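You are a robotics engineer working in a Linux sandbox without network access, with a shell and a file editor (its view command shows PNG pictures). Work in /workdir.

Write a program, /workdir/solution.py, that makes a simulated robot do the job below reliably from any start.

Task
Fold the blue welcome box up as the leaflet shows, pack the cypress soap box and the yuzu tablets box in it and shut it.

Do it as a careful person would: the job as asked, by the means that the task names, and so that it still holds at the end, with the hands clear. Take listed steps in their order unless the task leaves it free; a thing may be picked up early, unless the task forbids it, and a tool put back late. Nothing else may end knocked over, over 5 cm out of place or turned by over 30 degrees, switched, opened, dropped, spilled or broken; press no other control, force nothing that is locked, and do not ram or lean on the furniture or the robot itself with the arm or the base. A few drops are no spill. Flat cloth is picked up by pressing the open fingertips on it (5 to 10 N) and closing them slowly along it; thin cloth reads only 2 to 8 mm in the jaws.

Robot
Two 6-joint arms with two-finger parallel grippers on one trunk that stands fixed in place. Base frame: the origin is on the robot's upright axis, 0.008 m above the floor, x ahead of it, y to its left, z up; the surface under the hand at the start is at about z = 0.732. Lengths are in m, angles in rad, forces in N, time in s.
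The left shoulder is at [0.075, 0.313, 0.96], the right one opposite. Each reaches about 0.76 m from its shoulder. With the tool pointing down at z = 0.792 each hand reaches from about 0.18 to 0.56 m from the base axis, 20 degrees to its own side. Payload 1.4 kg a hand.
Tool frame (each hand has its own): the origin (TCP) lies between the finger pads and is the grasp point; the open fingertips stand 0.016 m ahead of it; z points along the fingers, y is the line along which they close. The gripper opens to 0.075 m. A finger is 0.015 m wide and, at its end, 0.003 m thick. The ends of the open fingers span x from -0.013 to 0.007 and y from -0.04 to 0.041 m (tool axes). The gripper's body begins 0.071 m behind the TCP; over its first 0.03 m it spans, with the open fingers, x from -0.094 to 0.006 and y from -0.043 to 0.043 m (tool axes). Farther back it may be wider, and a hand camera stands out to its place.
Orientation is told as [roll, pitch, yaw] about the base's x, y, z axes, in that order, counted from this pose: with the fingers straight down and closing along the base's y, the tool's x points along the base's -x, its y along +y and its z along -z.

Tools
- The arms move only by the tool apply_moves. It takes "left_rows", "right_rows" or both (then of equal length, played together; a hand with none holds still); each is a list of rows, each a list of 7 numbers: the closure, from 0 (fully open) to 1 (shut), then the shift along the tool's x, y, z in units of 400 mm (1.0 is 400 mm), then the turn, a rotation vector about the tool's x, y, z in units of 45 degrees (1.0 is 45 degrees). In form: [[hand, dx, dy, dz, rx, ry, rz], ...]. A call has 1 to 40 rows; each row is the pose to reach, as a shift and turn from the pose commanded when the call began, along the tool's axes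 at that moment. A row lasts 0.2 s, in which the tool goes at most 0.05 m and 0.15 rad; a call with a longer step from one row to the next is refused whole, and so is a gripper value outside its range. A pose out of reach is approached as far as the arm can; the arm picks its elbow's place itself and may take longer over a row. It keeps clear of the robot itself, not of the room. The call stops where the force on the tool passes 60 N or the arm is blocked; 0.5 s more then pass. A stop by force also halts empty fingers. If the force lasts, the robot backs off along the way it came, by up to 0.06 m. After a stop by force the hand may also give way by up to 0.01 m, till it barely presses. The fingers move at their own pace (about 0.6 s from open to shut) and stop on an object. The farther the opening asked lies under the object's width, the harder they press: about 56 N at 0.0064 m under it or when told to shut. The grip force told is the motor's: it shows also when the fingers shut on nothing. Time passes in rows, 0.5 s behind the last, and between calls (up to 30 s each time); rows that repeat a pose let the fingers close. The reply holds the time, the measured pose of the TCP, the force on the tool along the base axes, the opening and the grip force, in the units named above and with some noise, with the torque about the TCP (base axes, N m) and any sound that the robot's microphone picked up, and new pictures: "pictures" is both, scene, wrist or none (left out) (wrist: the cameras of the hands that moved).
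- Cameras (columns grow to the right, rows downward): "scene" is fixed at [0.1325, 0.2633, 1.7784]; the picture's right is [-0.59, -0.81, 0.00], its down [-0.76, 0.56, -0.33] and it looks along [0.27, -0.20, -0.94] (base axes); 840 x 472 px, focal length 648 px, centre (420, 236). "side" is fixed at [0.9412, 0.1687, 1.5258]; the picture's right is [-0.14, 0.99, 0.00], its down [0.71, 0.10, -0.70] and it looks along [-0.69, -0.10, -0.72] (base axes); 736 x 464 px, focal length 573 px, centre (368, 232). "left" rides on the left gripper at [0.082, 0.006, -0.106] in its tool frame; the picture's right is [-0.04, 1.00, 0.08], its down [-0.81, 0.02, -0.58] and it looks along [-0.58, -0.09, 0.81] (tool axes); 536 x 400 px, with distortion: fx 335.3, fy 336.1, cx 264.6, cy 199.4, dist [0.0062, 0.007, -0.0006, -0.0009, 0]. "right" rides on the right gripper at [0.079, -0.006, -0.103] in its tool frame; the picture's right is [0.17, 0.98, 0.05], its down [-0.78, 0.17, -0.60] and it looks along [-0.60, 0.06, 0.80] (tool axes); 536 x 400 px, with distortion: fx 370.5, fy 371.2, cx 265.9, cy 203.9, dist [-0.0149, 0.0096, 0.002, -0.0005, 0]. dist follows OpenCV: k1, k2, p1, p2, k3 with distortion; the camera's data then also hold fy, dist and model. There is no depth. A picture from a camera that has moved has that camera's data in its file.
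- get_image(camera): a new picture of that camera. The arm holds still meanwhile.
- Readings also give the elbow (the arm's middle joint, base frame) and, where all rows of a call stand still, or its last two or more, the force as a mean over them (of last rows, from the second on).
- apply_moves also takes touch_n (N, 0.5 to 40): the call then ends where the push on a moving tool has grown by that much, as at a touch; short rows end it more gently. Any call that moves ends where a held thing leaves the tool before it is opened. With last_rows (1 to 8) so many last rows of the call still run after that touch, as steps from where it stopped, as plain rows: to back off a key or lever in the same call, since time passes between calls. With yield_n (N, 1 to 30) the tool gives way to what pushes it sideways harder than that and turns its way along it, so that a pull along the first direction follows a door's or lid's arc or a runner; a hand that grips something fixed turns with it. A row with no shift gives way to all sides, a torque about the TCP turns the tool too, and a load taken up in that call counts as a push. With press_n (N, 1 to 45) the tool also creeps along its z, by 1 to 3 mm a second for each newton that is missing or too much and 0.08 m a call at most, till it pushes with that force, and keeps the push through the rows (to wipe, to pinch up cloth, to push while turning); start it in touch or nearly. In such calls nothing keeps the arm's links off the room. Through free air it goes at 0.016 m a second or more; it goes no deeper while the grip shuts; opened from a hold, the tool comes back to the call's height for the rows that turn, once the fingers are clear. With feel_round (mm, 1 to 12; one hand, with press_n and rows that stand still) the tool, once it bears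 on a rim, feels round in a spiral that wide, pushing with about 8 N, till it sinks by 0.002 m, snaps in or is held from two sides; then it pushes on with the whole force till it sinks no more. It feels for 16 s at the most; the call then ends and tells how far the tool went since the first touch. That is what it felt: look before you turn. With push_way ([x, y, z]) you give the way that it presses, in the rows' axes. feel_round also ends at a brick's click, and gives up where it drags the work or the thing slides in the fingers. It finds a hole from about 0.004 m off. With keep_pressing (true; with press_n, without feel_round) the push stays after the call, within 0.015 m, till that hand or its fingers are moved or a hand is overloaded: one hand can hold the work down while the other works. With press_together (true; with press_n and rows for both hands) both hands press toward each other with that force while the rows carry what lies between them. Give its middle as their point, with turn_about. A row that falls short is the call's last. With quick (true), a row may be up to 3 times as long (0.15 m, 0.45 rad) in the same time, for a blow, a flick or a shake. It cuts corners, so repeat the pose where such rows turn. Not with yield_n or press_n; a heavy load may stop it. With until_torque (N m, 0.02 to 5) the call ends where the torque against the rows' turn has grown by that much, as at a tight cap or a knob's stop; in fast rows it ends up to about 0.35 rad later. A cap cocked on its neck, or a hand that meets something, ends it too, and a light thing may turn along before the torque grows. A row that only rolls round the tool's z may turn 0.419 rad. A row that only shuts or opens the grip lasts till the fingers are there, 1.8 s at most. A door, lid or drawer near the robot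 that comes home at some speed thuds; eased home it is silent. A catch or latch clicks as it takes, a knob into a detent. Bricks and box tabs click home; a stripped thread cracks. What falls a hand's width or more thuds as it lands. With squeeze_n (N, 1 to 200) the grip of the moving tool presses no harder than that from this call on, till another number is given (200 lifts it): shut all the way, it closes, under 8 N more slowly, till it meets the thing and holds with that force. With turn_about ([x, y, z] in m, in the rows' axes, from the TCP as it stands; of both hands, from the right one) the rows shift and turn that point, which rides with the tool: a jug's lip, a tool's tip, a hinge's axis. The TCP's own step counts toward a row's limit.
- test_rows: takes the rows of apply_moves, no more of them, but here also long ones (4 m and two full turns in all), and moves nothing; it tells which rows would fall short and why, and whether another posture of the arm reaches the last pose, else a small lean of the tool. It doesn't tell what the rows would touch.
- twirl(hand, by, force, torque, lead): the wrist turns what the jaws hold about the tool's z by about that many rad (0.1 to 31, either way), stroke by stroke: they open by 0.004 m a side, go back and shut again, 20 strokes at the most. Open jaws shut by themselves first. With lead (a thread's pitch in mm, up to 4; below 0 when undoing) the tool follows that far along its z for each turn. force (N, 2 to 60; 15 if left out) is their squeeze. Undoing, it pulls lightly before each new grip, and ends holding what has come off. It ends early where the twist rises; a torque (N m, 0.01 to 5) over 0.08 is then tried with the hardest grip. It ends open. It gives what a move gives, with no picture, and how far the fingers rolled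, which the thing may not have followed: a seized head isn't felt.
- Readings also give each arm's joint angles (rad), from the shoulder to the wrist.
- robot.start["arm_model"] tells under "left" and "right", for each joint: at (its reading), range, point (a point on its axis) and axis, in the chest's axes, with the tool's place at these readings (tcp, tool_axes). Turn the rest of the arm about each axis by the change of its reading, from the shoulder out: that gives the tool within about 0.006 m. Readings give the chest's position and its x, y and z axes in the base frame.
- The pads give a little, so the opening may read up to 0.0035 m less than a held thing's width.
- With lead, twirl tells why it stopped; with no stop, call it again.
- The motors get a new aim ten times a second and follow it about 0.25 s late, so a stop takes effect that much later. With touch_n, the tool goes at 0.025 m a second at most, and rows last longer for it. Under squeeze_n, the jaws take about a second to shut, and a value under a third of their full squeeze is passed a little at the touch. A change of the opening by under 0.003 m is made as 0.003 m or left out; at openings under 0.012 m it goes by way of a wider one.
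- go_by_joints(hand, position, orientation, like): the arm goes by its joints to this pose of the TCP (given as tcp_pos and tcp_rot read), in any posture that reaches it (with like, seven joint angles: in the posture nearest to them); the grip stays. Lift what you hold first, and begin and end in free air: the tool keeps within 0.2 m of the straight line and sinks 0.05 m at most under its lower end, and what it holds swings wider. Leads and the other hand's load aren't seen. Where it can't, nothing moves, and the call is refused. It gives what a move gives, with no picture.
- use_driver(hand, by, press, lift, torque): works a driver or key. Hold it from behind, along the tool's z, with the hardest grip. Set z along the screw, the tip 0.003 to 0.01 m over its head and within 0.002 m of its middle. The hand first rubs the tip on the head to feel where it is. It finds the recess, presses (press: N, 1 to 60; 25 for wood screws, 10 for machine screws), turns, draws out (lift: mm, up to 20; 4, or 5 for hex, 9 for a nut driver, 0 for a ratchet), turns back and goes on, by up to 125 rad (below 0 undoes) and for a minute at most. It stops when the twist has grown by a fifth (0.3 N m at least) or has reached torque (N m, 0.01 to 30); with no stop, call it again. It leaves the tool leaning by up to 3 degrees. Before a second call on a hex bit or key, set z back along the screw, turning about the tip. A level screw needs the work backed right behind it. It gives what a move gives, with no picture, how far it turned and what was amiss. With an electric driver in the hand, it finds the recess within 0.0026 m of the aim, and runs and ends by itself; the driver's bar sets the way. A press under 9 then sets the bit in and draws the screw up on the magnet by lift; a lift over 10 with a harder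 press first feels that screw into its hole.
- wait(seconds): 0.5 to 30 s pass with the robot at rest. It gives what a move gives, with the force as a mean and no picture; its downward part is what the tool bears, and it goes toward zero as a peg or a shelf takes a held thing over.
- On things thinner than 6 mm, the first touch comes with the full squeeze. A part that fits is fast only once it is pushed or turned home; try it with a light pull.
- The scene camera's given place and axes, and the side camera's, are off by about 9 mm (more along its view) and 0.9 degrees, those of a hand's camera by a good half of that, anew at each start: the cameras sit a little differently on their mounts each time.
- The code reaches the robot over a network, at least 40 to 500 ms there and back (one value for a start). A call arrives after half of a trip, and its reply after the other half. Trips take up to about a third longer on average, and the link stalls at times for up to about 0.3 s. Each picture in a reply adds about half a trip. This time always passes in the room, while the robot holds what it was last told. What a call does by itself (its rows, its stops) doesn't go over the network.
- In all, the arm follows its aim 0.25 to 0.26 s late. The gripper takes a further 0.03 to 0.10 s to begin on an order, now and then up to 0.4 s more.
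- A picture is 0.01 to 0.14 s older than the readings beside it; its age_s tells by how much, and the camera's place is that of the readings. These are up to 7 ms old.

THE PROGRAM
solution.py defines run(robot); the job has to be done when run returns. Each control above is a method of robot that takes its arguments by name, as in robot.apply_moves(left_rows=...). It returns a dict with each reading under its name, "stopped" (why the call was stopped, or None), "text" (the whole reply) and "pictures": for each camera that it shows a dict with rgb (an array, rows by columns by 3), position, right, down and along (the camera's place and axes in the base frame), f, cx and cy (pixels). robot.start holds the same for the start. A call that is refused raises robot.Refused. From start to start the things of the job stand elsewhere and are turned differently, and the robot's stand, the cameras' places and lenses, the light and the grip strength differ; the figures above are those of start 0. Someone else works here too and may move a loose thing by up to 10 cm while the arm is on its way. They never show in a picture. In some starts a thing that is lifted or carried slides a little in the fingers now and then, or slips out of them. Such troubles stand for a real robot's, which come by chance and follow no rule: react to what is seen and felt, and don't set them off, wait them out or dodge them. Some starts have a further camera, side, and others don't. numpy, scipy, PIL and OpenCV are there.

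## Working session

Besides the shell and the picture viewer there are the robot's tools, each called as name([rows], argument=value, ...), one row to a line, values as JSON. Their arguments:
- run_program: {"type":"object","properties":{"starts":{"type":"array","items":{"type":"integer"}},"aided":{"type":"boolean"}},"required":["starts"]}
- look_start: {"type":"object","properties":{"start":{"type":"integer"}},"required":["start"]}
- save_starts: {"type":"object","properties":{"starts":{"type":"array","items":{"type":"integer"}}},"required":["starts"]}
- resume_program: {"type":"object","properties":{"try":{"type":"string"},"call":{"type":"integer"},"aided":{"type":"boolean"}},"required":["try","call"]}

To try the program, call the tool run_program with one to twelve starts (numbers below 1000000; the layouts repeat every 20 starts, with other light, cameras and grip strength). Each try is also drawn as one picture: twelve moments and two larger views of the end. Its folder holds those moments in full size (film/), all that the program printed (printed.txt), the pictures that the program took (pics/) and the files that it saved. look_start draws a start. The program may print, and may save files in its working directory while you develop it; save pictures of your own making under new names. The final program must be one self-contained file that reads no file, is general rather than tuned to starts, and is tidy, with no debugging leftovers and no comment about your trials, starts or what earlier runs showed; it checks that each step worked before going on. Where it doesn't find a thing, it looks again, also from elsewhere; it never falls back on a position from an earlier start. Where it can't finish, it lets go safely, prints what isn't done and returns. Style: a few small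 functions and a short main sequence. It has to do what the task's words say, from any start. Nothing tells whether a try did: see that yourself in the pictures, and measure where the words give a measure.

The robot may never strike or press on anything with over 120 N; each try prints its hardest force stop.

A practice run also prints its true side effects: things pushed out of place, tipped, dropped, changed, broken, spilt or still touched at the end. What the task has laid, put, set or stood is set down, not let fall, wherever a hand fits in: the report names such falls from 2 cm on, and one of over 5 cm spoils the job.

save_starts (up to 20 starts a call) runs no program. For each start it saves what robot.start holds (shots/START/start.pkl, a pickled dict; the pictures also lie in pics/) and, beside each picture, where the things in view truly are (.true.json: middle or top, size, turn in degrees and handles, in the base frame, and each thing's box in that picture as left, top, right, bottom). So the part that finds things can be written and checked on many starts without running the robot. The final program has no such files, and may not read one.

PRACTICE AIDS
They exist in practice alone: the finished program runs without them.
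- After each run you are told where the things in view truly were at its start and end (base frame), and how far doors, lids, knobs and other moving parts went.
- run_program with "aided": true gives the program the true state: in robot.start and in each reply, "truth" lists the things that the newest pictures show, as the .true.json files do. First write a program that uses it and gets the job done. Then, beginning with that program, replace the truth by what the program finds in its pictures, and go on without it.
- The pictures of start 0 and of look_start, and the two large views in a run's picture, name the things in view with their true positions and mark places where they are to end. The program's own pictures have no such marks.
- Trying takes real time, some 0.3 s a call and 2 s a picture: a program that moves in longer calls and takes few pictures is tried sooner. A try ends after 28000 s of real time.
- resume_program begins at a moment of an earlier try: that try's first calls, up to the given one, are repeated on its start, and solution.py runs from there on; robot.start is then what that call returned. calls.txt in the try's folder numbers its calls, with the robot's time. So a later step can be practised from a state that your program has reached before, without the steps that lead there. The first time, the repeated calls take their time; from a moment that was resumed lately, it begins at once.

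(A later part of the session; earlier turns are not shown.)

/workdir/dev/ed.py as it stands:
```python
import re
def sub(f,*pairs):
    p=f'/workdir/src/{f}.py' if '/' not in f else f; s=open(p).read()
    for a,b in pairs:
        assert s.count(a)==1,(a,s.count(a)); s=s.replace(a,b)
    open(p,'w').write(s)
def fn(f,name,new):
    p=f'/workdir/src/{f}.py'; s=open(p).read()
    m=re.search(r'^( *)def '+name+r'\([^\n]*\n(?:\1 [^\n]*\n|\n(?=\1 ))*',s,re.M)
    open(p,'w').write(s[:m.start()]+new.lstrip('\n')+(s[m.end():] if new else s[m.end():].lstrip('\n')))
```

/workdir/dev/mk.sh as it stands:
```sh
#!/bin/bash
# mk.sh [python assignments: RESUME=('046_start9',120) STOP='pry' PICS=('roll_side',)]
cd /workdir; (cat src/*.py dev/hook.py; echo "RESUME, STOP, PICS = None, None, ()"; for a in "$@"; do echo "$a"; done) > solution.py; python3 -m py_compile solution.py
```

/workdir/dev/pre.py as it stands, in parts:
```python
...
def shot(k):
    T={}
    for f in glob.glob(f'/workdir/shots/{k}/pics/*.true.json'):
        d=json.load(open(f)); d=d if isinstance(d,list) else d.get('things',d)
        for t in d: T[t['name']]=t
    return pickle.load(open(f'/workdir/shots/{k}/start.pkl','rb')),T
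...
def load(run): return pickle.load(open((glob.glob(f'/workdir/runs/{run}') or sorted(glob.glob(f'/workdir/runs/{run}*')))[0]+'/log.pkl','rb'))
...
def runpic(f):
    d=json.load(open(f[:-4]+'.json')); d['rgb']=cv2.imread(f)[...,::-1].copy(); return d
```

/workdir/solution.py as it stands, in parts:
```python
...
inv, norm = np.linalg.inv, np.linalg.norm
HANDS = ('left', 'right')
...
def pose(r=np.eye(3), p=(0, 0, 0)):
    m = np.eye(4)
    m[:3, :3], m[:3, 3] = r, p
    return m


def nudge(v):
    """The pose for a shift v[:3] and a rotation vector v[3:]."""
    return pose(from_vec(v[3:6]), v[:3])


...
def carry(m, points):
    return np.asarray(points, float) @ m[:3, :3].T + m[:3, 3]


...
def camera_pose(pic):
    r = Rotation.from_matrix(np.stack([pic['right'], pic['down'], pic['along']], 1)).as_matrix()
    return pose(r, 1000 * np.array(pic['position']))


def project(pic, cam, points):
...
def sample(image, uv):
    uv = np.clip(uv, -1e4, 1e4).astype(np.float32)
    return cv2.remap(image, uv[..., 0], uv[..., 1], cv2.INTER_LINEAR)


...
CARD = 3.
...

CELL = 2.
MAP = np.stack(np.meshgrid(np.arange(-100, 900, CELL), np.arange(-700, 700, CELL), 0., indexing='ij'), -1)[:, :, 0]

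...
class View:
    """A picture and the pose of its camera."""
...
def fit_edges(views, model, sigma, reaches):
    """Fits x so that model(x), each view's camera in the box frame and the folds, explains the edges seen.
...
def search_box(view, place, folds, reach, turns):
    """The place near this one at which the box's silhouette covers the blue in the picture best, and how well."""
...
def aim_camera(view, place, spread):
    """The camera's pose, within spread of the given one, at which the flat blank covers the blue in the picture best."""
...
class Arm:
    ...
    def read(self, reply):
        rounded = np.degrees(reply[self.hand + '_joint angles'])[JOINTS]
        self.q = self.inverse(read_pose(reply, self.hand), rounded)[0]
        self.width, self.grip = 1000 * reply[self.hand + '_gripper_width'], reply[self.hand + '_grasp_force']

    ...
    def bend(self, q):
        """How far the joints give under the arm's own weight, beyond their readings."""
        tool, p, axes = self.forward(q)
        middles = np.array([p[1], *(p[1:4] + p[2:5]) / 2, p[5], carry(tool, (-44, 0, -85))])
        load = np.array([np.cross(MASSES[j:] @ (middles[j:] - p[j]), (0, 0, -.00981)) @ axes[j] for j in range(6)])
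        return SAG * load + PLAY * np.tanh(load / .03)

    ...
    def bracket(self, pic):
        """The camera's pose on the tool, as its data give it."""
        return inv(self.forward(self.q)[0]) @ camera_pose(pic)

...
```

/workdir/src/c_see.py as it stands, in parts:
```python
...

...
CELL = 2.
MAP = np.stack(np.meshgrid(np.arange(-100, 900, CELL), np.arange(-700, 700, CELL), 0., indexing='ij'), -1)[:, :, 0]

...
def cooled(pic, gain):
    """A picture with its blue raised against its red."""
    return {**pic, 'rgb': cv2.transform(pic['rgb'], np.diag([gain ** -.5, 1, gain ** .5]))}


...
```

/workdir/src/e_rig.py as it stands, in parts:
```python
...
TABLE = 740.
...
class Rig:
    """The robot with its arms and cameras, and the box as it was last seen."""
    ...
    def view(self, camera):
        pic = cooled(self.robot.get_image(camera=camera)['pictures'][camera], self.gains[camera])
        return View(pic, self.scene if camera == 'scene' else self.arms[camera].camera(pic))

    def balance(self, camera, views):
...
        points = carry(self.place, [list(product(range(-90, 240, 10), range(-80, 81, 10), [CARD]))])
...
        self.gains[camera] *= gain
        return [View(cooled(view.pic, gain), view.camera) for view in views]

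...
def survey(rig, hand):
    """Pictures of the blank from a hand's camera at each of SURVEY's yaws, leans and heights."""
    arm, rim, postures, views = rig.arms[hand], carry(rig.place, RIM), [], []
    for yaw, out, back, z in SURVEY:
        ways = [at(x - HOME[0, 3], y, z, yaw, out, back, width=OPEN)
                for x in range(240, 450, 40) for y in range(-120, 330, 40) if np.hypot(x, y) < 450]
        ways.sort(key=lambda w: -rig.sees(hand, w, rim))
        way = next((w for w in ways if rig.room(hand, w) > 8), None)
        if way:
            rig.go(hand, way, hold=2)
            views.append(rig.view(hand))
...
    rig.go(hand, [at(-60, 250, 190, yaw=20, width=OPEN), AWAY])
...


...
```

```bash
cd /workdir && python3 - <<'EOF'
exec(open('dev/ed.py').read())
sub('e_rig',
("""            postures.append(arm.q + arm.bend(arm.q))
            views.append(rig.view(hand))
""","""            views.append(rig.view(hand))
            postures.append((arm.q + arm.bend(arm.q), arm.bracket(views[-1].pic)))
"""),
("    return [(q, arm.bracket(view.pic), view.pic) for q, view in zip(postures, rig.balance(hand, views))]\n",
 "    return [(*posture, view.pic) for posture, view in zip(postures, rig.balance(hand, views))]\n"),
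("""        red, _, blue = np.vstack([sample(v.pic['rgb'], project(v.pic, v.camera, points))[0] for v in views]).T
        gain = 1.55 / np.clip(np.percentile(np.r_[blue[red > 0] / red[red > 0], 2], 70), 1, 1.55)
""","""        ratios = [blue / red for view in views
                  for red, _, blue in sample(view.pic['rgb'], project(view.pic, view.camera, points))[0] if red]
        gain = BLUE / np.clip(np.percentile(ratios + [BLUE], 70), 1, BLUE)
"""))
sub('c_see',("CELL = 2.\n","BLUE = 1.55  # the card's blue over its red, at the least, in a balanced picture\nCELL = 2.\n"))
EOF
grep -n "BLUE" src/*.py; diff keep/src_103/e_rig.py src/e_rig.py
cat > /tmp/g.py <<'EOF'
exec(open('/workdir/dev/pre.py').read())
import types
from multiprocessing import Pool
np.set_printoptions(precision=2)
def one(d):
    L=pickle.load(open(d+'/log.pkl','rb'))['log']; row=[int(d.split('start')[1])]
    for h in HANDS:
        E=[e for e in L if e['kind']=='pic' and e['cam']==h and e['tag'].startswith('survey')]
        if not E: return None
        rig=types.SimpleNamespace(place=E[0]['place'],gains={h:1.}); V=[View(e['pic'],e['camera']) for e in E]
        Rig.balance(rig,h,V)
        pts=carry(rig.place,[list(product(range(-90,240,10),range(-80,81,10),[CARD]))])
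        q=np.array([b/r for v in V for r,_,b in sample(v.pic['rgb'],project(v.pic,v.camera,pts))[0] if r])
        row+=[rig.gains[h],(q>1.15).mean(),np.median(q[q>1.15]),np.percentile(q,70)]
    return row
F={}
for d in sorted(glob.glob('/workdir/runs/*')):
    if os.path.exists(d+'/pics/002_scene.png') and os.path.exists(d+'/log.pkl') and d.split('/')[-1]>'060' and len(glob.glob(d+'/pics/*.png'))>40: F[int(d.split('start')[1])]=d
with Pool(2) as p: R=np.array([r for r in p.map(one,list(F.values())) if r])
print(len(R))
for j,s in ((1,-1),(2,1),(5,-1),(6,1)): print(R[np.argsort(s*R[:,j])[:3]])
pic=runpic('/workdir/runs/106_start231/pics/002_scene.png'); v=View(pic,camera_pose(pic))
place,score=search_box(v,pose(p=(340,0,TABLE)),{},280,range(-70,71,2)); rig=types.SimpleNamespace(place=place,gains={'scene':1.})
v,=Rig.balance(rig,'scene',[v]); cam=inv(place)@aim_camera(v,place,1)
print(rig.gains,score,fit_edges([v],lambda y:([cam@nudge(y)],{}),[15]*3+[3]*3,(14,9,5,3,2))[::2])
s,T=shot(231); a=s['pictures']['scene']['rgb']; print(type(a),a.dtype,a.flags['C_CONTIGUOUS'],(cooled(s['pictures']['scene'],1.)['rgb']==a).all())
EOF
python3 /tmp/g.py 2>&1 | tail -20
```

```text
src/b_box.py:52:PLANES, PLANE_BLUE, PLANE_PANEL, RIM, RIM_ALONG, RIM_PANEL = card_surfaces()
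src/b_box.py:83:        nearest[hit], blue[hit] = entry[hit], PLANE_BLUE[own][entries[:, hit].argmax(0)]
src/c_see.py:5:BLUE = 1.55  # the card's blue over its red, at the least, in a balanced picture
src/e_rig.py:156:        gain = BLUE / np.clip(np.percentile(ratios + [BLUE], 70), 1, BLUE)
45c45
<         self.goal = HOME[0, 3]
---
>         self.goal, self.gains = HOME[0, 3], dict.fromkeys(('scene', *HANDS), 1.)
148c148
<         pic = self.robot.get_image(camera=camera)['pictures'][camera]
---
>         pic = cooled(self.robot.get_image(camera=camera)['pictures'][camera], self.gains[camera])
150a151,159
>     def balance(self, camera, views):
>         """Undoes a camera's warm cast, where the flat blank looks grey in these views; gives them corrected."""
>         points = carry(self.place, [list(product(range(-90, 240, 10), range(-80, 81, 10), [CARD]))])
>         ratios = [blue / red for view in views
>                   for red, _, blue in sample(view.pic['rgb'], project(view.pic, view.camera, points))[0] if red]
>         gain = BLUE / np.clip(np.percentile(ratios + [BLUE], 70), 1, BLUE)
>         self.gains[camera] *= gain
>         return [View(cooled(view.pic, gain), view.camera) for view in views]
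> 
160c169
<         if count < 80:
---
>         if count < min(80, 30 * len(views)):
173,174c182,183
<         place, score = search_box(view, pose(p=(340, 0, TABLE)), {}, 280, range(-70, 71, 2))
<         fit = score > .55 and fit_camera(view, place, [1])
---
>         rig.place, score = search_box(view, pose(p=(340, 0, TABLE)), {}, 280, range(-70, 71, 2))
>         fit = score > .55 and fit_camera(*rig.balance('scene', [view]), rig.place, [1])
176c185
<             rig.place, rig.scene = place, place @ fit[0]
---
>             rig.scene = rig.place @ fit[0]
187c196
<     arm, rim, sightings = rig.arms[hand], carry(rig.place, RIM), []
---
>     arm, rim, postures, views = rig.arms[hand], carry(rig.place, RIM), [], []
195,196c204,205
<             pic = rig.view(hand).pic
<             sightings.append((arm.q + arm.bend(arm.q), arm.bracket(pic), pic))
---
>             views.append(rig.view(hand))
>             postures.append((arm.q + arm.bend(arm.q), arm.bracket(views[-1].pic)))
198c207
<     return sightings
---
>     return [(*posture, view.pic) for posture, view in zip(postures, rig.balance(hand, views))]
67
[[45.    1.14  0.79  1.35  1.36  1.    0.83  1.81  1.84]
 [13.    1.06  0.76  1.45  1.46  1.06  0.81  1.44  1.46]
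 [14.    1.03  0.68  1.49  1.5   1.    0.79  1.65  1.67]]
[[22.    1.    0.66  1.54  1.54  1.    0.63  1.83  1.83]
 [14.    1.03  0.68  1.49  1.5   1.    0.79  1.65  1.67]
 [65.    1.    0.72  1.85  1.87  1.    0.72  2.02  2.05]]
[[62.    1.    0.86  1.57  1.59  1.16  0.82  1.31  1.33]
 [50.    1.    0.81  1.59  1.61  1.08  0.7   1.42  1.43]
 [13.    1.06  0.76  1.45  1.46  1.06  0.81  1.44  1.46]]
[[10.    1.    0.83  1.7   1.72  1.    0.63  1.59  1.59]
 [22.    1.    0.66  1.54  1.54  1.    0.63  1.83  1.83]
 [70.    1.    0.85  1.77  1.8   1.    0.69  1.76  1.77]]
{'scene': np.float64(1.224958233456817)} 0.7639782 (array([  9.18,   2.85, -12.01,   0.29,  -0.23,  -0.21]), np.int64(526))
<class 'numpy.ndarray'> uint8 True True
```

```bash
cd /workdir && dev/mk.sh
```

```text
(no output)
```

run_program(starts=[231,218,301,212,213,224,111,304,362,326,300,357], aided=true)

```text
start 231: the program ran to its end; ended at 1341 s after 647 calls; force stops 0; side effects: none; picture: runs/111_start231/film.png
truly, at the start (base frame, m): blue welcome box middle [0.294, 0.115, 0.736], turned -85.0 degrees; cypress soap box middle [0.473, -0.088, 0.743], turned 67.0 degrees; blue welcome box inside top [0.298, 0.116, 0.737], turned -85.0 degrees; yuzu tablets box middle [0.372, 0.489, 0.743], turned 26.0 degrees; blue welcome box left inner wall middle [0.279, 0.301, 0.736], turned to -0.0 degrees (shut 90.0, open 0.0); blue welcome box left wall top middle [0.282, 0.27, 0.736], turned to -0.0 degrees (shut 90.0, open 0.0); blue welcome box left outer wall middle [0.284, 0.238, 0.736], turned to -0.0 degrees (shut 90.0, open 0.0); blue welcome box left front ear middle [0.206, 0.221, 0.736], turned to -0.0 degrees (shut 90.0, open 0.0); blue welcome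 box right inner wall middle [0.309, -0.07, 0.736], turned to -0.0 degrees (shut 90.0, open 0.0); blue welcome box left back ear middle [0.364, 0.234, 0.736], turned to 0.0 degrees (shut 90.0, open 0.0); blue pyjama top middle [0.466, 0.738, 0.768], its own corners (two of the hem, then the upper outer ends) [[0.507, 0.645, 0.737], [0.502, 0.737, 0.735], [0.531, 0.813, 0.738], [0.374, 0.695, 0.735]], the middle of its top edge [0.417, 0.828, 0.745], 23% lying open; blue welcome box right wall top middle [0.306, -0.039, 0.736], turned to -0.0 degrees (shut 90.0, open 0.0)
truly, at the end (base frame, m): blue welcome box middle [0.396, 0.028, 0.736], turned -94.0 degrees; yuzu tablets box middle [0.407, 0.026, 0.763], turned -94.0 degrees; blue welcome box left wall top middle [0.402, 0.118, 0.793], turned to 94.2 degrees (shut 90.0, open 0.0); blue welcome box left front ear middle [0.372, 0.12, 0.763], turned to 89.4 degrees (shut 90.0, open 0.0); blue welcome box right wall top middle [0.39, -0.062, 0.793], turned to 92.5 degrees (shut 90.0, open 0.0); blue welcome box left outer wall middle [0.402, 0.122, 0.765], turned to 89.5 degrees (shut 90.0, open 0.0); blue welcome box left lid wing middle [0.402, 0.11, 0.77], turned to 91.2 degrees (shut 90.0, open 0.0); blue welcome box left inner wall middle [0.401, 0.114, 0.765], turned to 85.1 degrees (shut 90.0, open 0.0); blue welcome box right front ear middle [0.36, -0.06, 0.763], turned to 89.4 degrees (shut 90.0, open 0.0); blue welcome box right outer wall middle [0.39, -0.065, 0.765], turned to 89.5 degrees (shut 90.0, open 0.0); blue welcome box right inner wall middle [0.39, -0.058, 0.765], turned to 86.8 degrees (shut 90.0, open 0.0); blue welcome box left back ear middle [0.43, 0.116, 0.763], turned to 89.5 degrees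 (shut 90.0, open 0.0); blue welcome box right lid wing middle [0.391, -0.053, 0.77], turned to 92.7 degrees (shut 90.0, open 0.0); blue welcome box front wall middle [0.344, 0.032, 0.764], turned to 89.3 degrees (shut 90.0, open 0.0); blue welcome box tuck flap middle [0.347, 0.031, 0.764], turned to 88.1 degrees (shut 90.0, open 0.0); blue welcome box lid middle [0.396, 0.028, 0.791], turned to 91.5 degrees (shut 90.0, open 0.0)
truly, parts that move: blue welcome box left inner wall turns from 90 (shut) to 0 (open) degrees: -0 at the start, -0 to 109.5 on the way, 85.1 at the end; blue welcome box left wall top turns from 90 (shut) to 0 (open) degrees: -0 at the start, -0 to 99.5 on the way, 94.2 at the end; blue welcome box left outer wall turns from 90 (shut) to 0 (open) degrees: -0 at the start, -0 to 90.4 on the way, 89.5 at the end; blue welcome box left front ear turns from 90 (shut) to 0 (open) degrees: -0 at the start, -19 to 149.6 on the way, 89.4 at the end; blue welcome box right inner wall turns from 90 (shut) to 0 (open) degrees: -0 at the start, -0 to 110.8 on the way, 86.8 at the end; blue welcome box left back ear turns from 90 (shut) to 0 (open) degrees: 0 at the start, -17.7 to 149.1 on the way, 89.5 at the end; blue welcome box right wall top turns from 90 (shut) to 0 (open) degrees: -0 at the start, -0.7 to 98.4 on the way, 92.5 at the end; blue welcome box left lid wing turns from 90 (shut) to 0 (open) degrees: 0 at the start, 0 to 158.4 on the way, 91.2 at the end
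DONE 2020 s

start 218: the program ran to its end; ended at 1013 s after 485 calls; force stops 0; side effects: none; picture: runs/111_start218/film.png
truly, at the start (base frame, m): blue welcome box middle [0.359, -0.02, 0.742], turned -105.0 degrees; cypress soap box middle [0.588, -0.226, 0.75], turned 120.0 degrees; blue welcome box inside top [0.363, -0.021, 0.744], turned -105.0 degrees; yuzu tablets box middle [0.354, 0.377, 0.749], turned 50.0 degrees; blue welcome box left front ear middle [0.312, 0.109, 0.742], turned to -0.0 degrees (shut 90.0, open 0.0); blue welcome box left outer wall middle [0.391, 0.099, 0.742], turned to -0.0 degrees (shut 90.0, open 0.0); blue welcome box left wall top middle [0.4, 0.13, 0.742], turned to -0.0 degrees (shut 90.0, open 0.0); blue welcome box left inner wall middle [0.408, 0.16, 0.742], turned to -0.0 degrees (shut 90.0, open 0.0); blue welcome box front wall middle [0.282, 0.001, 0.742], turned to 0.0 degrees (shut 90.0, open 0.0); blue welcome box left back ear middle [0.465, 0.068, 0.742], turned to 0.0 degrees (shut 90.0, open 0.0); blue welcome box back wall middle [0.437, -0.04, 0.742], turned to -0.0 degrees (shut 90.0, open 0.0); blue welcome box right front ear middle [0.254, -0.108, 0.742], turned to -0.0 degrees (shut 90.0, open 0.0); blue welcome box left lid wing middle [0.54, 0.039, 0.742], turned to 0.0 degrees (shut 90.0, open 0.0); blue welcome box right outer wall middle [0.328, -0.138, 0.742], turned to -0.0 degrees (shut 90.0, open 0.0); blue welcome box lid middle [0.513, -0.061, 0.742], turned to -0.0 degrees (shut 90.0, open 0.0); blue welcome box right inner wall middle [0.311, -0.2, 0.742], turned to -0.0 degrees (shut 90.0, open 0.0)
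truly, at the end (base frame, m): blue welcome box middle [0.378, 0.012, 0.742], turned -92.0 degrees; cypress soap box middle [0.394, 0.008, 0.753], turned -92.0 degrees; blue welcome box inside top [0.382, 0.011, 0.744], turned -92.0 degrees; yuzu tablets box middle [0.387, 0.01, 0.77], turned -91.0 degrees; blue welcome box right wall top middle [0.375, -0.079, 0.8], turned to 92.4 degrees (shut 90.0, open 0.0); blue welcome box left wall top middle [0.382, 0.102, 0.8], turned to 94.2 degrees (shut 90.0, open 0.0); blue welcome box left front ear middle [0.353, 0.103, 0.77], turned to 89.4 degrees (shut 90.0, open 0.0); blue welcome box right outer wall middle [0.374, -0.082, 0.772], turned to 89.5 degrees (shut 90.0, open 0.0); blue welcome box right inner wall middle [0.375, -0.075, 0.772], turned to 86.9 degrees (shut 90.0, open 0.0); blue welcome box left outer wall middle [0.382, 0.105, 0.772], turned to 89.5 degrees (shut 90.0, open 0.0); blue welcome box right lid wing middle [0.376, -0.069, 0.777], turned to 92.6 degrees (shut 90.0, open 0.0); blue welcome box left inner wall middle [0.382, 0.098, 0.772], turned to 85.1 degrees (shut 90.0, open 0.0); blue welcome box left lid wing middle [0.383, 0.093, 0.777], turned to 92.4 degrees (shut 90.0, open 0.0); blue welcome box right back ear middle [0.403, -0.08, 0.769], turned to 89.5 degrees (shut 90.0, open 0.0); blue welcome box left back ear middle [0.411, 0.1, 0.769], turned to 89.5 degrees (shut 90.0, open 0.0); blue welcome box lid middle [0.379, 0.012, 0.798], turned to 91.5 degrees (shut 90.0, open 0.0)
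truly, parts that move: blue welcome box left front ear turns from 90 (shut) to 0 (open) degrees: -0 at the start, -20.9 to 152 on the way, 89.4 at the end; blue welcome box left outer wall turns from 90 (shut) to 0 (open) degrees: -0 at the start, -0 to 90.4 on the way, 89.5 at the end; blue welcome box left wall top turns from 90 (shut) to 0 (open) degrees: -0 at the start, -0 to 99.6 on the way, 94.2 at the end; blue welcome box left inner wall turns from 90 (shut) to 0 (open) degrees: -0 at the start, -0 to 111.1 on the way, 85.1 at the end; blue welcome box front wall turns from 90 (shut) to 0 (open) degrees: 0 at the start, 0 to 145.7 on the way, 89.3 at the end; blue welcome box left back ear turns from 90 (shut) to 0 (open) degrees: 0 at the start, -25.5 to 147.9 on the way, 89.5 at the end; blue welcome box back wall turns from 90 (shut) to 0 (open) degrees: -0 at the start, -0 to 147.2 on the way, 91.1 at the end; blue welcome box right front ear turns from 90 (shut) to 0 (open) degrees: -0 at the start, -20.9 to 151.4 on the way, 89.4 at the end
DONE 1623 s

start 301: the program ran to its end; ended at 1294 s after 612 calls; force stops 1, the hardest at 109 N; side effects: none; picture: runs/111_start301/film.png
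truly, at the start (base frame, m): blue welcome box middle [0.379, -0.088, 0.733], turned -105.0 degrees; cypress soap box middle [0.518, -0.433, 0.742], turned 79.0 degrees; blue welcome box inside top [0.382, -0.089, 0.735], turned -105.0 degrees; yuzu tablets box middle [0.606, 0.207, 0.741], turned -7.0 degrees; blue welcome box right inner wall middle [0.33, -0.267, 0.733], turned to -0.0 degrees (shut 90.0, open 0.0); blue welcome box right wall top middle [0.338, -0.237, 0.733], turned to -0.0 degrees (shut 90.0, open 0.0); blue welcome box right outer wall middle [0.346, -0.206, 0.733], turned to -0.0 degrees (shut 90.0, open 0.0); blue welcome box right front ear middle [0.273, -0.175, 0.733], turned to -0.0 degrees (shut 90.0, open 0.0); blue pyjama top middle [0.74, 0.499, 0.766], its own corners (two of the hem, then the upper outer ends) [[0.758, 0.399, 0.735], [0.774, 0.49, 0.733], [0.821, 0.557, 0.736], [0.641, 0.479, 0.733]], the middle of its top edge [0.713, 0.599, 0.743], 23% lying open; blue welcome box right back ear middle [0.425, -0.217, 0.733], turned to 0.0 degrees (shut 90.0, open 0.0); blue welcome box left inner wall middle [0.427, 0.092, 0.733], turned to -0.0 degrees (shut 90.0, open 0.0)
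truly, at the end (base frame, m): blue welcome box middle [0.374, 0.0, 0.733], turned -91.0 degrees; cypress soap box middle [0.385, 0.001, 0.745], turned 90.0 degrees; blue welcome box inside top [0.378, 0.0, 0.735], turned -91.0 degrees; yuzu tablets box middle [0.38, -0.003, 0.763], turned -92.0 degrees; blue welcome box left wall top middle [0.375, 0.09, 0.791], turned to 94.0 degrees (shut 90.0, open 0.0); blue welcome box right wall top middle [0.372, -0.09, 0.791], turned to 94.0 degrees (shut 90.0, open 0.0); blue welcome box left front ear middle [0.346, 0.091, 0.761], turned to 89.4 degrees (shut 90.0, open 0.0); blue welcome box right front ear middle [0.343, -0.089, 0.761], turned to 89.4 degrees (shut 90.0, open 0.0); blue welcome box left outer wall middle [0.375, 0.094, 0.763], turned to 89.5 degrees (shut 90.0, open 0.0); blue welcome box right outer wall middle [0.372, -0.093, 0.763], turned to 89.5 degrees (shut 90.0, open 0.0); blue welcome box left lid wing middle [0.376, 0.083, 0.768], turned to 88.9 degrees (shut 90.0, open 0.0); blue welcome box left inner wall middle [0.375, 0.087, 0.763], turned to 85.3 degrees (shut 90.0, open 0.0); blue welcome box right inner wall middle [0.372, -0.086, 0.763], turned to 85.3 degrees (shut 90.0, open 0.0); blue welcome box right lid wing middle [0.374, -0.081, 0.768], turned to 92.1 degrees (shut 90.0, open 0.0); blue welcome box left back ear middle [0.403, 0.09, 0.761], turned to 89.5 degrees (shut 90.0, open 0.0); blue welcome box right back ear middle [0.401, -0.09, 0.761], turned to 89.5 degrees (shut 90.0, open 0.0)
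truly, parts that move: blue welcome box right inner wall turns from 90 (shut) to 0 (open) degrees: -0 at the start, -0 to 109.3 on the way, 85.3 at the end; blue welcome box right wall top turns from 90 (shut) to 0 (open) degrees: -0 at the start, -0.5 to 99.5 on the way, 94 at the end; blue welcome box right outer wall turns from 90 (shut) to 0 (open) degrees: -0 at the start, -0.3 to 90.4 on the way, 89.5 at the end; blue welcome box right front ear turns from 90 (shut) to 0 (open) degrees: -0 at the start, -24.5 to 151.5 on the way, 89.4 at the end; blue welcome box right back ear turns from 90 (shut) to 0 (open) degrees: 0 at the start, -25.1 to 152.9 on the way, 89.5 at the end; blue welcome box left inner wall turns from 90 (shut) to 0 (open) degrees: -0 at the start, -0.1 to 110.2 on the way, 85.3 at the end; blue welcome box left wall top turns from 90 (shut) to 0 (open) degrees: -0 at the start, -0 to 99.6 on the way, 94 at the end; blue welcome box left outer wall turns from 90 (shut) to 0 (open) degrees: -0 at the start, -0 to 90.4 on the way, 89.5 at the end
DONE 1865 s

start 212: the program ran to its end; ended at 1049 s after 534 calls; force stops 0; side effects: none; picture: runs/111_start212/film.png
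truly, at the start (base frame, m): blue welcome box middle [0.267, 0.041, 0.732], turned -118.0 degrees; cypress soap box middle [0.454, -0.223, 0.739], turned -158.0 degrees; blue welcome box inside top [0.27, 0.039, 0.733], turned -118.0 degrees; yuzu tablets box middle [0.462, 0.354, 0.738], turned 130.0 degrees; blue welcome box right back ear middle [0.283, -0.096, 0.732], turned to 0.0 degrees (shut 90.0, open 0.0); blue welcome box right lid wing middle [0.359, -0.126, 0.732], turned to 0.0 degrees (shut 90.0, open 0.0); blue welcome box back wall middle [0.338, 0.003, 0.732], turned to -0.0 degrees (shut 90.0, open 0.0); blue welcome box lid middle [0.407, -0.035, 0.732], turned to -0.0 degrees (shut 90.0, open 0.0); blue welcome box right outer wall middle [0.209, -0.067, 0.732], turned to -0.0 degrees (shut 90.0, open 0.0); blue welcome box right wall top middle [0.193, -0.096, 0.732], turned to -0.0 degrees (shut 90.0, open 0.0); blue welcome box tuck flap middle [0.473, -0.07, 0.732], turned to -0.0 degrees (shut 90.0, open 0.0); blue welcome box right inner wall middle [0.179, -0.123, 0.732], turned to -0.0 degrees (shut 90.0, open 0.0); blue welcome box left lid wing middle [0.456, 0.056, 0.732], turned to 0.0 degrees (shut 90.0, open 0.0); blue welcome box right front ear middle [0.144, -0.021, 0.732], turned to -0.0 degrees (shut 90.0, open 0.0); blue welcome box left back ear middle [0.39, 0.102, 0.732], turned to 0.0 degrees (shut 90.0, open 0.0); blue welcome box front wall middle [0.196, 0.079, 0.732], turned to 0.0 degrees (shut 90.0, open 0.0)
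truly, at the end (base frame, m): blue welcome box middle [0.382, 0.009, 0.732], turned -92.0 degrees; cypress soap box middle [0.396, 0.009, 0.742], turned -92.0 degrees; blue welcome box inside top [0.386, 0.009, 0.733], turned -92.0 degrees; yuzu tablets box middle [0.398, 0.007, 0.759], turned 88.0 degrees; blue welcome box left wall top middle [0.386, 0.1, 0.789], turned to 92.9 degrees (shut 90.0, open 0.0); blue welcome box right wall top middle [0.378, -0.081, 0.789], turned to 92.7 degrees (shut 90.0, open 0.0); blue welcome box left front ear middle [0.357, 0.101, 0.759], turned to 89.4 degrees (shut 90.0, open 0.0); blue welcome box right front ear middle [0.349, -0.079, 0.759], turned to 89.4 degrees (shut 90.0, open 0.0); blue welcome box left outer wall middle [0.386, 0.103, 0.761], turned to 89.5 degrees (shut 90.0, open 0.0); blue welcome box left lid wing middle [0.387, 0.091, 0.766], turned to 91.4 degrees (shut 90.0, open 0.0); blue welcome box left inner wall middle [0.386, 0.096, 0.761], turned to 86.3 degrees (shut 90.0, open 0.0); blue welcome box right outer wall middle [0.378, -0.084, 0.761], turned to 89.5 degrees (shut 90.0, open 0.0); blue welcome box right inner wall middle [0.379, -0.077, 0.761], turned to 86.6 degrees (shut 90.0, open 0.0); blue welcome box right lid wing middle [0.38, -0.072, 0.766], turned to 92.4 degrees (shut 90.0, open 0.0); blue welcome box left back ear middle [0.414, 0.098, 0.759], turned to 89.4 degrees (shut 90.0, open 0.0); blue welcome box right back ear middle [0.407, -0.082, 0.759], turned to 89.5 degrees (shut 90.0, open 0.0)
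truly, parts that move: blue welcome box right back ear turns from 90 (shut) to 0 (open) degrees: 0 at the start, -27.6 to 152.7 on the way, 89.5 at the end; blue welcome box right lid wing turns from 90 (shut) to 0 (open) degrees: 0 at the start, 0 to 160.7 on the way, 92.4 at the end; blue welcome box back wall turns from 90 (shut) to 0 (open) degrees: -0 at the start, -0 to 147.7 on the way, 91.1 at the end; blue welcome box lid turns from 90 (shut) to 0 (open) degrees: -0 at the start, -8.3 to 91.5 on the way, 91.5 at the end; blue welcome box right outer wall turns from 90 (shut) to 0 (open) degrees: -0 at the start, -0 to 90.4 on the way, 89.5 at the end; blue welcome box right wall top turns from 90 (shut) to 0 (open) degrees: -0 at the start, -0.5 to 99.5 on the way, 92.7 at the end; blue welcome box tuck flap turns from 90 (shut) to 0 (open) degrees: -0 at the start, -0.9 to 119.4 on the way, 88 at the end; blue welcome box right inner wall turns from 90 (shut) to 0 (open) degrees: -0 at the start, -0 to 111.1 on the way, 86.6 at the end
DONE 1666 s

start 213: the program ran to its end; ended at 1495 s after 820 calls; force stops 0; side effects: none; picture: runs/111_start213/film.png
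truly, at the start (base frame, m): blue welcome box middle [0.252, -0.098, 0.747], turned -104.0 degrees; cypress soap box middle [0.363, -0.357, 0.754], turned 154.0 degrees; blue welcome box inside top [0.256, -0.099, 0.748], turned -104.0 degrees; yuzu tablets box middle [0.539, 0.209, 0.754], turned -139.0 degrees; blue welcome box right back ear middle [0.302, -0.226, 0.747], turned to 0.0 degrees (shut 90.0, open 0.0); blue welcome box right lid wing middle [0.382, -0.236, 0.747], turned to 0.0 degrees (shut 90.0, open 0.0); blue welcome box right outer wall middle [0.223, -0.217, 0.747], turned to -0.0 degrees (shut 90.0, open 0.0); blue welcome box right wall top middle [0.215, -0.248, 0.747], turned to -0.0 degrees (shut 90.0, open 0.0); blue welcome box right inner wall middle [0.207, -0.279, 0.747], turned to -0.0 degrees (shut 90.0, open 0.0); blue welcome box back wall middle [0.33, -0.117, 0.747], turned to -0.0 degrees (shut 90.0, open 0.0); blue welcome box lid middle [0.407, -0.136, 0.747], turned to -0.0 degrees (shut 90.0, open 0.0); blue welcome box right front ear middle [0.148, -0.188, 0.747], turned to -0.0 degrees (shut 90.0, open 0.0); blue welcome box tuck flap middle [0.48, -0.154, 0.747], turned to -0.0 degrees (shut 90.0, open 0.0); blue welcome box front wall middle [0.174, -0.079, 0.747], turned to 0.0 degrees (shut 90.0, open 0.0); blue welcome box left lid wing middle [0.432, -0.036, 0.747], turned to 0.0 degrees (shut 90.0, open 0.0); blue welcome box left back ear middle [0.356, -0.008, 0.747], turned to 0.0 degrees (shut 90.0, open 0.0)
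truly, at the end (base frame, m): blue welcome box middle [0.388, -0.006, 0.747], turned -87.0 degrees; cypress soap box middle [0.399, -0.007, 0.757], turned -85.0 degrees; blue welcome box inside top [0.392, -0.006, 0.748], turned -87.0 degrees; yuzu tablets box middle [0.405, -0.007, 0.774], turned 94.0 degrees; blue welcome box left wall top middle [0.384, 0.084, 0.805], turned to 92.0 degrees (shut 90.0, open 0.0); blue welcome box right wall top middle [0.393, -0.096, 0.805], turned to 91.6 degrees (shut 90.0, open 0.0); blue welcome box right front ear middle [0.363, -0.098, 0.775], turned to 89.4 degrees (shut 90.0, open 0.0); blue welcome box left front ear middle [0.355, 0.082, 0.775], turned to 89.4 degrees (shut 90.0, open 0.0); blue welcome box left outer wall middle [0.384, 0.087, 0.776], turned to 89.5 degrees (shut 90.0, open 0.0); blue welcome box right outer wall middle [0.393, -0.1, 0.776], turned to 89.5 degrees (shut 90.0, open 0.0); blue welcome box left inner wall middle [0.384, 0.08, 0.776], turned to 87.3 degrees (shut 90.0, open 0.0); blue welcome box left lid wing middle [0.386, 0.075, 0.781], turned to 91.5 degrees (shut 90.0, open 0.0); blue welcome box right inner wall middle [0.392, -0.093, 0.776], turned to 87.7 degrees (shut 90.0, open 0.0); blue welcome box right lid wing middle [0.393, -0.087, 0.781], turned to 92.2 degrees (shut 90.0, open 0.0); blue welcome box left back ear middle [0.413, 0.085, 0.774], turned to 89.4 degrees (shut 90.0, open 0.0); blue welcome box right back ear middle [0.421, -0.095, 0.774], turned to 89.5 degrees (shut 90.0, open 0.0)
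truly, parts that move: blue welcome box right back ear turns from 90 (shut) to 0 (open) degrees: 0 at the start, -21.7 to 147.6 on the way, 89.5 at the end; blue welcome box right lid wing turns from 90 (shut) to 0 (open) degrees: 0 at the start, -0.2 to 160.8 on the way, 92.2 at the end; blue welcome box right outer wall turns from 90 (shut) to 0 (open) degrees: -0 at the start, -0.6 to 90.4 on the way, 89.5 at the end; blue welcome box right wall top turns from 90 (shut) to 0 (open) degrees: -0 at the start, -0.5 to 98.2 on the way, 91.6 at the end; blue welcome box right inner wall turns from 90 (shut) to 0 (open) degrees: -0 at the start, -0.1 to 110.1 on the way, 87.7 at the end; blue welcome box back wall turns from 90 (shut) to 0 (open) degrees: -0 at the start, -0 to 145.7 on the way, 91.1 at the end; blue welcome box lid turns from 90 (shut) to 0 (open) degrees: -0 at the start, -8.9 to 91.5 on the way, 91.5 at the end; blue welcome box right front ear turns from 90 (shut) to 0 (open) degrees: -0 at the start, -18.7 to 151.9 on the way, 89.4 at the end
DONE 2077 s

start 224: the program ran to its end; ended at 1107 s after 519 calls; force stops 0; side effects: none; picture: runs/111_start224/film.png
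truly, at the start (base frame, m): blue welcome box middle [0.308, -0.063, 0.748], turned -111.0 degrees; cypress soap box middle [0.447, -0.425, 0.757], turned -121.0 degrees; blue welcome box inside top [0.312, -0.065, 0.75], turned -111.0 degrees; yuzu tablets box middle [0.563, 0.277, 0.754], turned -95.0 degrees; blue welcome box right back ear middle [0.342, -0.196, 0.748], turned to 0.0 degrees (shut 90.0, open 0.0); blue welcome box right lid wing middle [0.421, -0.216, 0.748], turned to 0.0 degrees (shut 90.0, open 0.0); blue welcome box right outer wall middle [0.265, -0.178, 0.748], turned to -0.0 degrees (shut 90.0, open 0.0); blue welcome box right wall top middle [0.253, -0.208, 0.748], turned to -0.0 degrees (shut 90.0, open 0.0); blue welcome box back wall middle [0.383, -0.092, 0.748], turned to -0.0 degrees (shut 90.0, open 0.0); blue welcome box right inner wall middle [0.242, -0.238, 0.748], turned to -0.0 degrees (shut 90.0, open 0.0); blue welcome box lid middle [0.457, -0.119, 0.748], turned to -0.0 degrees (shut 90.0, open 0.0); blue welcome box tuck flap middle [0.528, -0.146, 0.748], turned to -0.0 degrees (shut 90.0, open 0.0); blue welcome box right front ear middle [0.194, -0.141, 0.748], turned to -0.0 degrees (shut 90.0, open 0.0); blue welcome box front wall middle [0.233, -0.035, 0.748], turned to 0.0 degrees (shut 90.0, open 0.0); blue welcome box left lid wing middle [0.494, -0.023, 0.748], turned to 0.0 degrees (shut 90.0, open 0.0); blue welcome box left back ear middle [0.421, 0.014, 0.748], turned to 0.0 degrees (shut 90.0, open 0.0)
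truly, at the end (base frame, m): blue welcome box middle [0.391, -0.007, 0.748], turned -88.0 degrees; cypress soap box middle [0.405, -0.007, 0.76], turned -88.0 degrees; blue welcome box inside top [0.395, -0.007, 0.75], turned -88.0 degrees; yuzu tablets box middle [0.403, -0.006, 0.777], turned 93.0 degrees; blue welcome box right wall top middle [0.394, -0.097, 0.806], turned to 92.2 degrees (shut 90.0, open 0.0); blue welcome box left wall top middle [0.388, 0.083, 0.806], turned to 92.7 degrees (shut 90.0, open 0.0); blue welcome box right front ear middle [0.365, -0.098, 0.776], turned to 89.4 degrees (shut 90.0, open 0.0); blue welcome box left front ear middle [0.359, 0.082, 0.776], turned to 89.4 degrees (shut 90.0, open 0.0); blue welcome box right outer wall middle [0.394, -0.1, 0.778], turned to 89.5 degrees (shut 90.0, open 0.0); blue welcome box right inner wall middle [0.394, -0.093, 0.778], turned to 87.1 degrees (shut 90.0, open 0.0); blue welcome box right lid wing middle [0.395, -0.088, 0.783], turned to 91.8 degrees (shut 90.0, open 0.0); blue welcome box left outer wall middle [0.388, 0.086, 0.778], turned to 89.5 degrees (shut 90.0, open 0.0); blue welcome box left inner wall middle [0.388, 0.079, 0.778], turned to 86.6 degrees (shut 90.0, open 0.0); blue welcome box left lid wing middle [0.39, 0.074, 0.783], turned to 91.4 degrees (shut 90.0, open 0.0); blue welcome box right back ear middle [0.423, -0.096, 0.776], turned to 89.5 degrees (shut 90.0, open 0.0); blue welcome box left back ear middle [0.417, 0.084, 0.776], turned to 89.4 degrees (shut 90.0, open 0.0)
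truly, parts that move: blue welcome box right back ear turns from 90 (shut) to 0 (open) degrees: 0 at the start, -20.4 to 149.3 on the way, 89.5 at the end; blue welcome box right lid wing turns from 90 (shut) to 0 (open) degrees: 0 at the start, 0 to 159.5 on the way, 91.8 at the end; blue welcome box right outer wall turns from 90 (shut) to 0 (open) degrees: -0 at the start, -0.9 to 90.4 on the way, 89.5 at the end; blue welcome box right wall top turns from 90 (shut) to 0 (open) degrees: -0 at the start, -0.6 to 98.6 on the way, 92.2 at the end; blue welcome box back wall turns from 90 (shut) to 0 (open) degrees: -0 at the start, -0 to 145.4 on the way, 91.3 at the end; blue welcome box right inner wall turns from 90 (shut) to 0 (open) degrees: -0 at the start, -0 to 110.6 on the way, 87.1 at the end; blue welcome box lid turns from 90 (shut) to 0 (open) degrees: -0 at the start, -8.1 to 91.4 on the way, 91.3 at the end; blue welcome box tuck flap turns from 90 (shut) to 0 (open) degrees: -0 at the start, -0.4 to 127.7 on the way, 88.2 at the end
DONE 1769 s

start 111: the program ran to its end; ended at 1222 s after 652 calls; force stops 0; side effects: none; picture: runs/111_start111/film.png
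truly, at the start (base frame, m): blue welcome box middle [0.294, 0.116, 0.736], turned -85.0 degrees; cypress soap box middle [0.473, -0.088, 0.743], turned 67.0 degrees; blue welcome box inside top [0.298, 0.116, 0.737], turned -85.0 degrees; yuzu tablets box middle [0.372, 0.49, 0.743], turned 26.0 degrees; blue welcome box left inner wall middle [0.279, 0.301, 0.736], turned to -0.0 degrees (shut 90.0, open 0.0); blue welcome box left wall top middle [0.282, 0.27, 0.736], turned to -0.0 degrees (shut 90.0, open 0.0); blue welcome box left outer wall middle [0.284, 0.238, 0.736], turned to -0.0 degrees (shut 90.0, open 0.0); blue welcome box left front ear middle [0.206, 0.221, 0.736], turned to -0.0 degrees (shut 90.0, open 0.0); blue welcome box right inner wall middle [0.309, -0.07, 0.736], turned to -0.0 degrees (shut 90.0, open 0.0); blue welcome box left back ear middle [0.364, 0.234, 0.736], turned to 0.0 degrees (shut 90.0, open 0.0); blue pyjama top middle [0.466, 0.738, 0.768], its own corners (two of the hem, then the upper outer ends) [[0.507, 0.645, 0.737], [0.501, 0.737, 0.735], [0.531, 0.813, 0.738], [0.374, 0.695, 0.735]], the middle of its top edge [0.417, 0.829, 0.745], 23% lying open; blue welcome box right wall top middle [0.306, -0.039, 0.736], turned to -0.0 degrees (shut 90.0, open 0.0)
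truly, at the end (base frame, m): blue welcome box middle [0.382, 0.017, 0.736], turned -88.0 degrees; cypress soap box middle [0.394, 0.015, 0.746], turned 92.0 degrees; blue welcome box inside top [0.386, 0.017, 0.737], turned -88.0 degrees; yuzu tablets box middle [0.393, 0.016, 0.763], turned -89.0 degrees; blue welcome box left wall top middle [0.38, 0.107, 0.793], turned to 94.1 degrees (shut 90.0, open 0.0); blue welcome box right wall top middle [0.385, -0.074, 0.794], turned to 91.8 degrees (shut 90.0, open 0.0); blue welcome box left front ear middle [0.35, 0.106, 0.763], turned to 89.4 degrees (shut 90.0, open 0.0); blue welcome box right front ear middle [0.355, -0.074, 0.763], turned to 89.4 degrees (shut 90.0, open 0.0); blue welcome box left outer wall middle [0.38, 0.11, 0.765], turned to 89.5 degrees (shut 90.0, open 0.0); blue welcome box right outer wall middle [0.385, -0.077, 0.765], turned to 89.5 degrees (shut 90.0, open 0.0); blue welcome box left lid wing middle [0.381, 0.098, 0.77], turned to 90.4 degrees (shut 90.0, open 0.0); blue welcome box left inner wall middle [0.38, 0.103, 0.765], turned to 85.2 degrees (shut 90.0, open 0.0); blue welcome box right inner wall middle [0.385, -0.07, 0.765], turned to 87.4 degrees (shut 90.0, open 0.0); blue welcome box right lid wing middle [0.386, -0.065, 0.77], turned to 90.8 degrees (shut 90.0, open 0.0); blue welcome box left back ear middle [0.408, 0.107, 0.763], turned to 89.5 degrees (shut 90.0, open 0.0); blue welcome box right back ear middle [0.413, -0.073, 0.763], turned to 89.5 degrees (shut 90.0, open 0.0)
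truly, parts that move: blue welcome box left inner wall turns from 90 (shut) to 0 (open) degrees: -0 at the start, -0 to 109.8 on the way, 85.2 at the end; blue welcome box left wall top turns from 90 (shut) to 0 (open) degrees: -0 at the start, -0 to 99.7 on the way, 94.1 at the end; blue welcome box left outer wall turns from 90 (shut) to 0 (open) degrees: -0 at the start, -0 to 90.4 on the way, 89.5 at the end; blue welcome box left front ear turns from 90 (shut) to 0 (open) degrees: -0 at the start, -19.6 to 149.9 on the way, 89.4 at the end; blue welcome box right inner wall turns from 90 (shut) to 0 (open) degrees: -0 at the start, -0.2 to 110.3 on the way, 87.4 at the end; blue welcome box left back ear turns from 90 (shut) to 0 (open) degrees: 0 at the start, -16.7 to 149.5 on the way, 89.5 at the end; blue welcome box right wall top turns from 90 (shut) to 0 (open) degrees: -0 at the start, -0.6 to 98.5 on the way, 91.8 at the end; blue welcome box left lid wing turns from 90 (shut) to 0 (open) degrees: 0 at the start, 0 to 157.4 on the way, 90.4 at the end
DONE 1970 s

start 304: the program ran to its end; ended at 1055 s after 508 calls; force stops 0; side effects: none; picture: runs/111_start304/film.png
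truly, at the start (base frame, m): blue welcome box middle [0.308, -0.063, 0.748], turned -111.0 degrees; cypress soap box middle [0.447, -0.425, 0.757], turned -121.0 degrees; blue welcome box inside top [0.312, -0.065, 0.75], turned -111.0 degrees; yuzu tablets box middle [0.563, 0.277, 0.754], turned -95.0 degrees; blue welcome box right back ear middle [0.342, -0.196, 0.748], turned to 0.0 degrees (shut 90.0, open 0.0); blue welcome box right lid wing middle [0.421, -0.216, 0.748], turned to 0.0 degrees (shut 90.0, open 0.0); blue welcome box right wall top middle [0.253, -0.208, 0.748], turned to -0.0 degrees (shut 90.0, open 0.0); blue welcome box right inner wall middle [0.242, -0.238, 0.748], turned to -0.0 degrees (shut 90.0, open 0.0); blue welcome box right outer wall middle [0.265, -0.178, 0.748], turned to -0.0 degrees (shut 90.0, open 0.0); blue welcome box back wall middle [0.383, -0.092, 0.748], turned to -0.0 degrees (shut 90.0, open 0.0); blue welcome box lid middle [0.457, -0.119, 0.748], turned to -0.0 degrees (shut 90.0, open 0.0); blue welcome box right front ear middle [0.194, -0.141, 0.748], turned to -0.0 degrees (shut 90.0, open 0.0); blue welcome box tuck flap middle [0.528, -0.146, 0.748], turned to -0.0 degrees (shut 90.0, open 0.0); blue welcome box front wall middle [0.233, -0.035, 0.748], turned to 0.0 degrees (shut 90.0, open 0.0); blue welcome box left lid wing middle [0.494, -0.023, 0.748], turned to 0.0 degrees (shut 90.0, open 0.0); blue welcome box left back ear middle [0.421, 0.014, 0.748], turned to 0.0 degrees (shut 90.0, open 0.0)
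truly, at the end (base frame, m): blue welcome box middle [0.399, -0.003, 0.748], turned -89.0 degrees; cypress soap box middle [0.409, -0.004, 0.76], turned -89.0 degrees; blue welcome box inside top [0.403, -0.003, 0.75], turned -89.0 degrees; yuzu tablets box middle [0.407, -0.007, 0.777], turned 90.0 degrees; blue welcome box left wall top middle [0.397, 0.087, 0.806], turned to 93.1 degrees (shut 90.0, open 0.0); blue welcome box left front ear middle [0.368, 0.087, 0.776], turned to 89.4 degrees (shut 90.0, open 0.0); blue welcome box right wall top middle [0.4, -0.093, 0.806], turned to 92.0 degrees (shut 90.0, open 0.0); blue welcome box right front ear middle [0.371, -0.093, 0.776], turned to 89.4 degrees (shut 90.0, open 0.0); blue welcome box left outer wall middle [0.397, 0.091, 0.778], turned to 89.5 degrees (shut 90.0, open 0.0); blue welcome box left lid wing middle [0.398, 0.079, 0.783], turned to 90.7 degrees (shut 90.0, open 0.0); blue welcome box left inner wall middle [0.397, 0.084, 0.778], turned to 86.2 degrees (shut 90.0, open 0.0); blue welcome box right outer wall middle [0.4, -0.096, 0.778], turned to 89.5 degrees (shut 90.0, open 0.0); blue welcome box right inner wall middle [0.4, -0.089, 0.778], turned to 87.3 degrees (shut 90.0, open 0.0); blue welcome box right lid wing middle [0.401, -0.084, 0.783], turned to 91.4 degrees (shut 90.0, open 0.0); blue welcome box left back ear middle [0.426, 0.088, 0.776], turned to 89.4 degrees (shut 90.0, open 0.0); blue welcome box right back ear middle [0.428, -0.092, 0.776], turned to 89.5 degrees (shut 90.0, open 0.0)
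truly, parts that move: blue welcome box right back ear turns from 90 (shut) to 0 (open) degrees: 0 at the start, -23 to 148.6 on the way, 89.5 at the end; blue welcome box right lid wing turns from 90 (shut) to 0 (open) degrees: 0 at the start, 0 to 159.1 on the way, 91.4 at the end; blue welcome box right wall top turns from 90 (shut) to 0 (open) degrees: -0 at the start, -0.6 to 98.6 on the way, 92 at the end; blue welcome box right inner wall turns from 90 (shut) to 0 (open) degrees: -0 at the start, -0 to 110 on the way, 87.3 at the end; blue welcome box right outer wall turns from 90 (shut) to 0 (open) degrees: -0 at the start, -0 to 90.4 on the way, 89.5 at the end; blue welcome box back wall turns from 90 (shut) to 0 (open) degrees: -0 at the start, -0 to 146.4 on the way, 91.1 at the end; blue welcome box lid turns from 90 (shut) to 0 (open) degrees: -0 at the start, -6.8 to 91.5 on the way, 91.5 at the end; blue welcome box right front ear turns from 90 (shut) to 0 (open) degrees: -0 at the start, -21.6 to 149.7 on the way, 89.4 at the end
DONE 1638 s

start 362: the program ran to its end; ended at 278 s after 149 calls; force stops 1, the hardest at 60 N; side effects: the hand isn't clear of welcome box; picture: runs/111_start362/film.png
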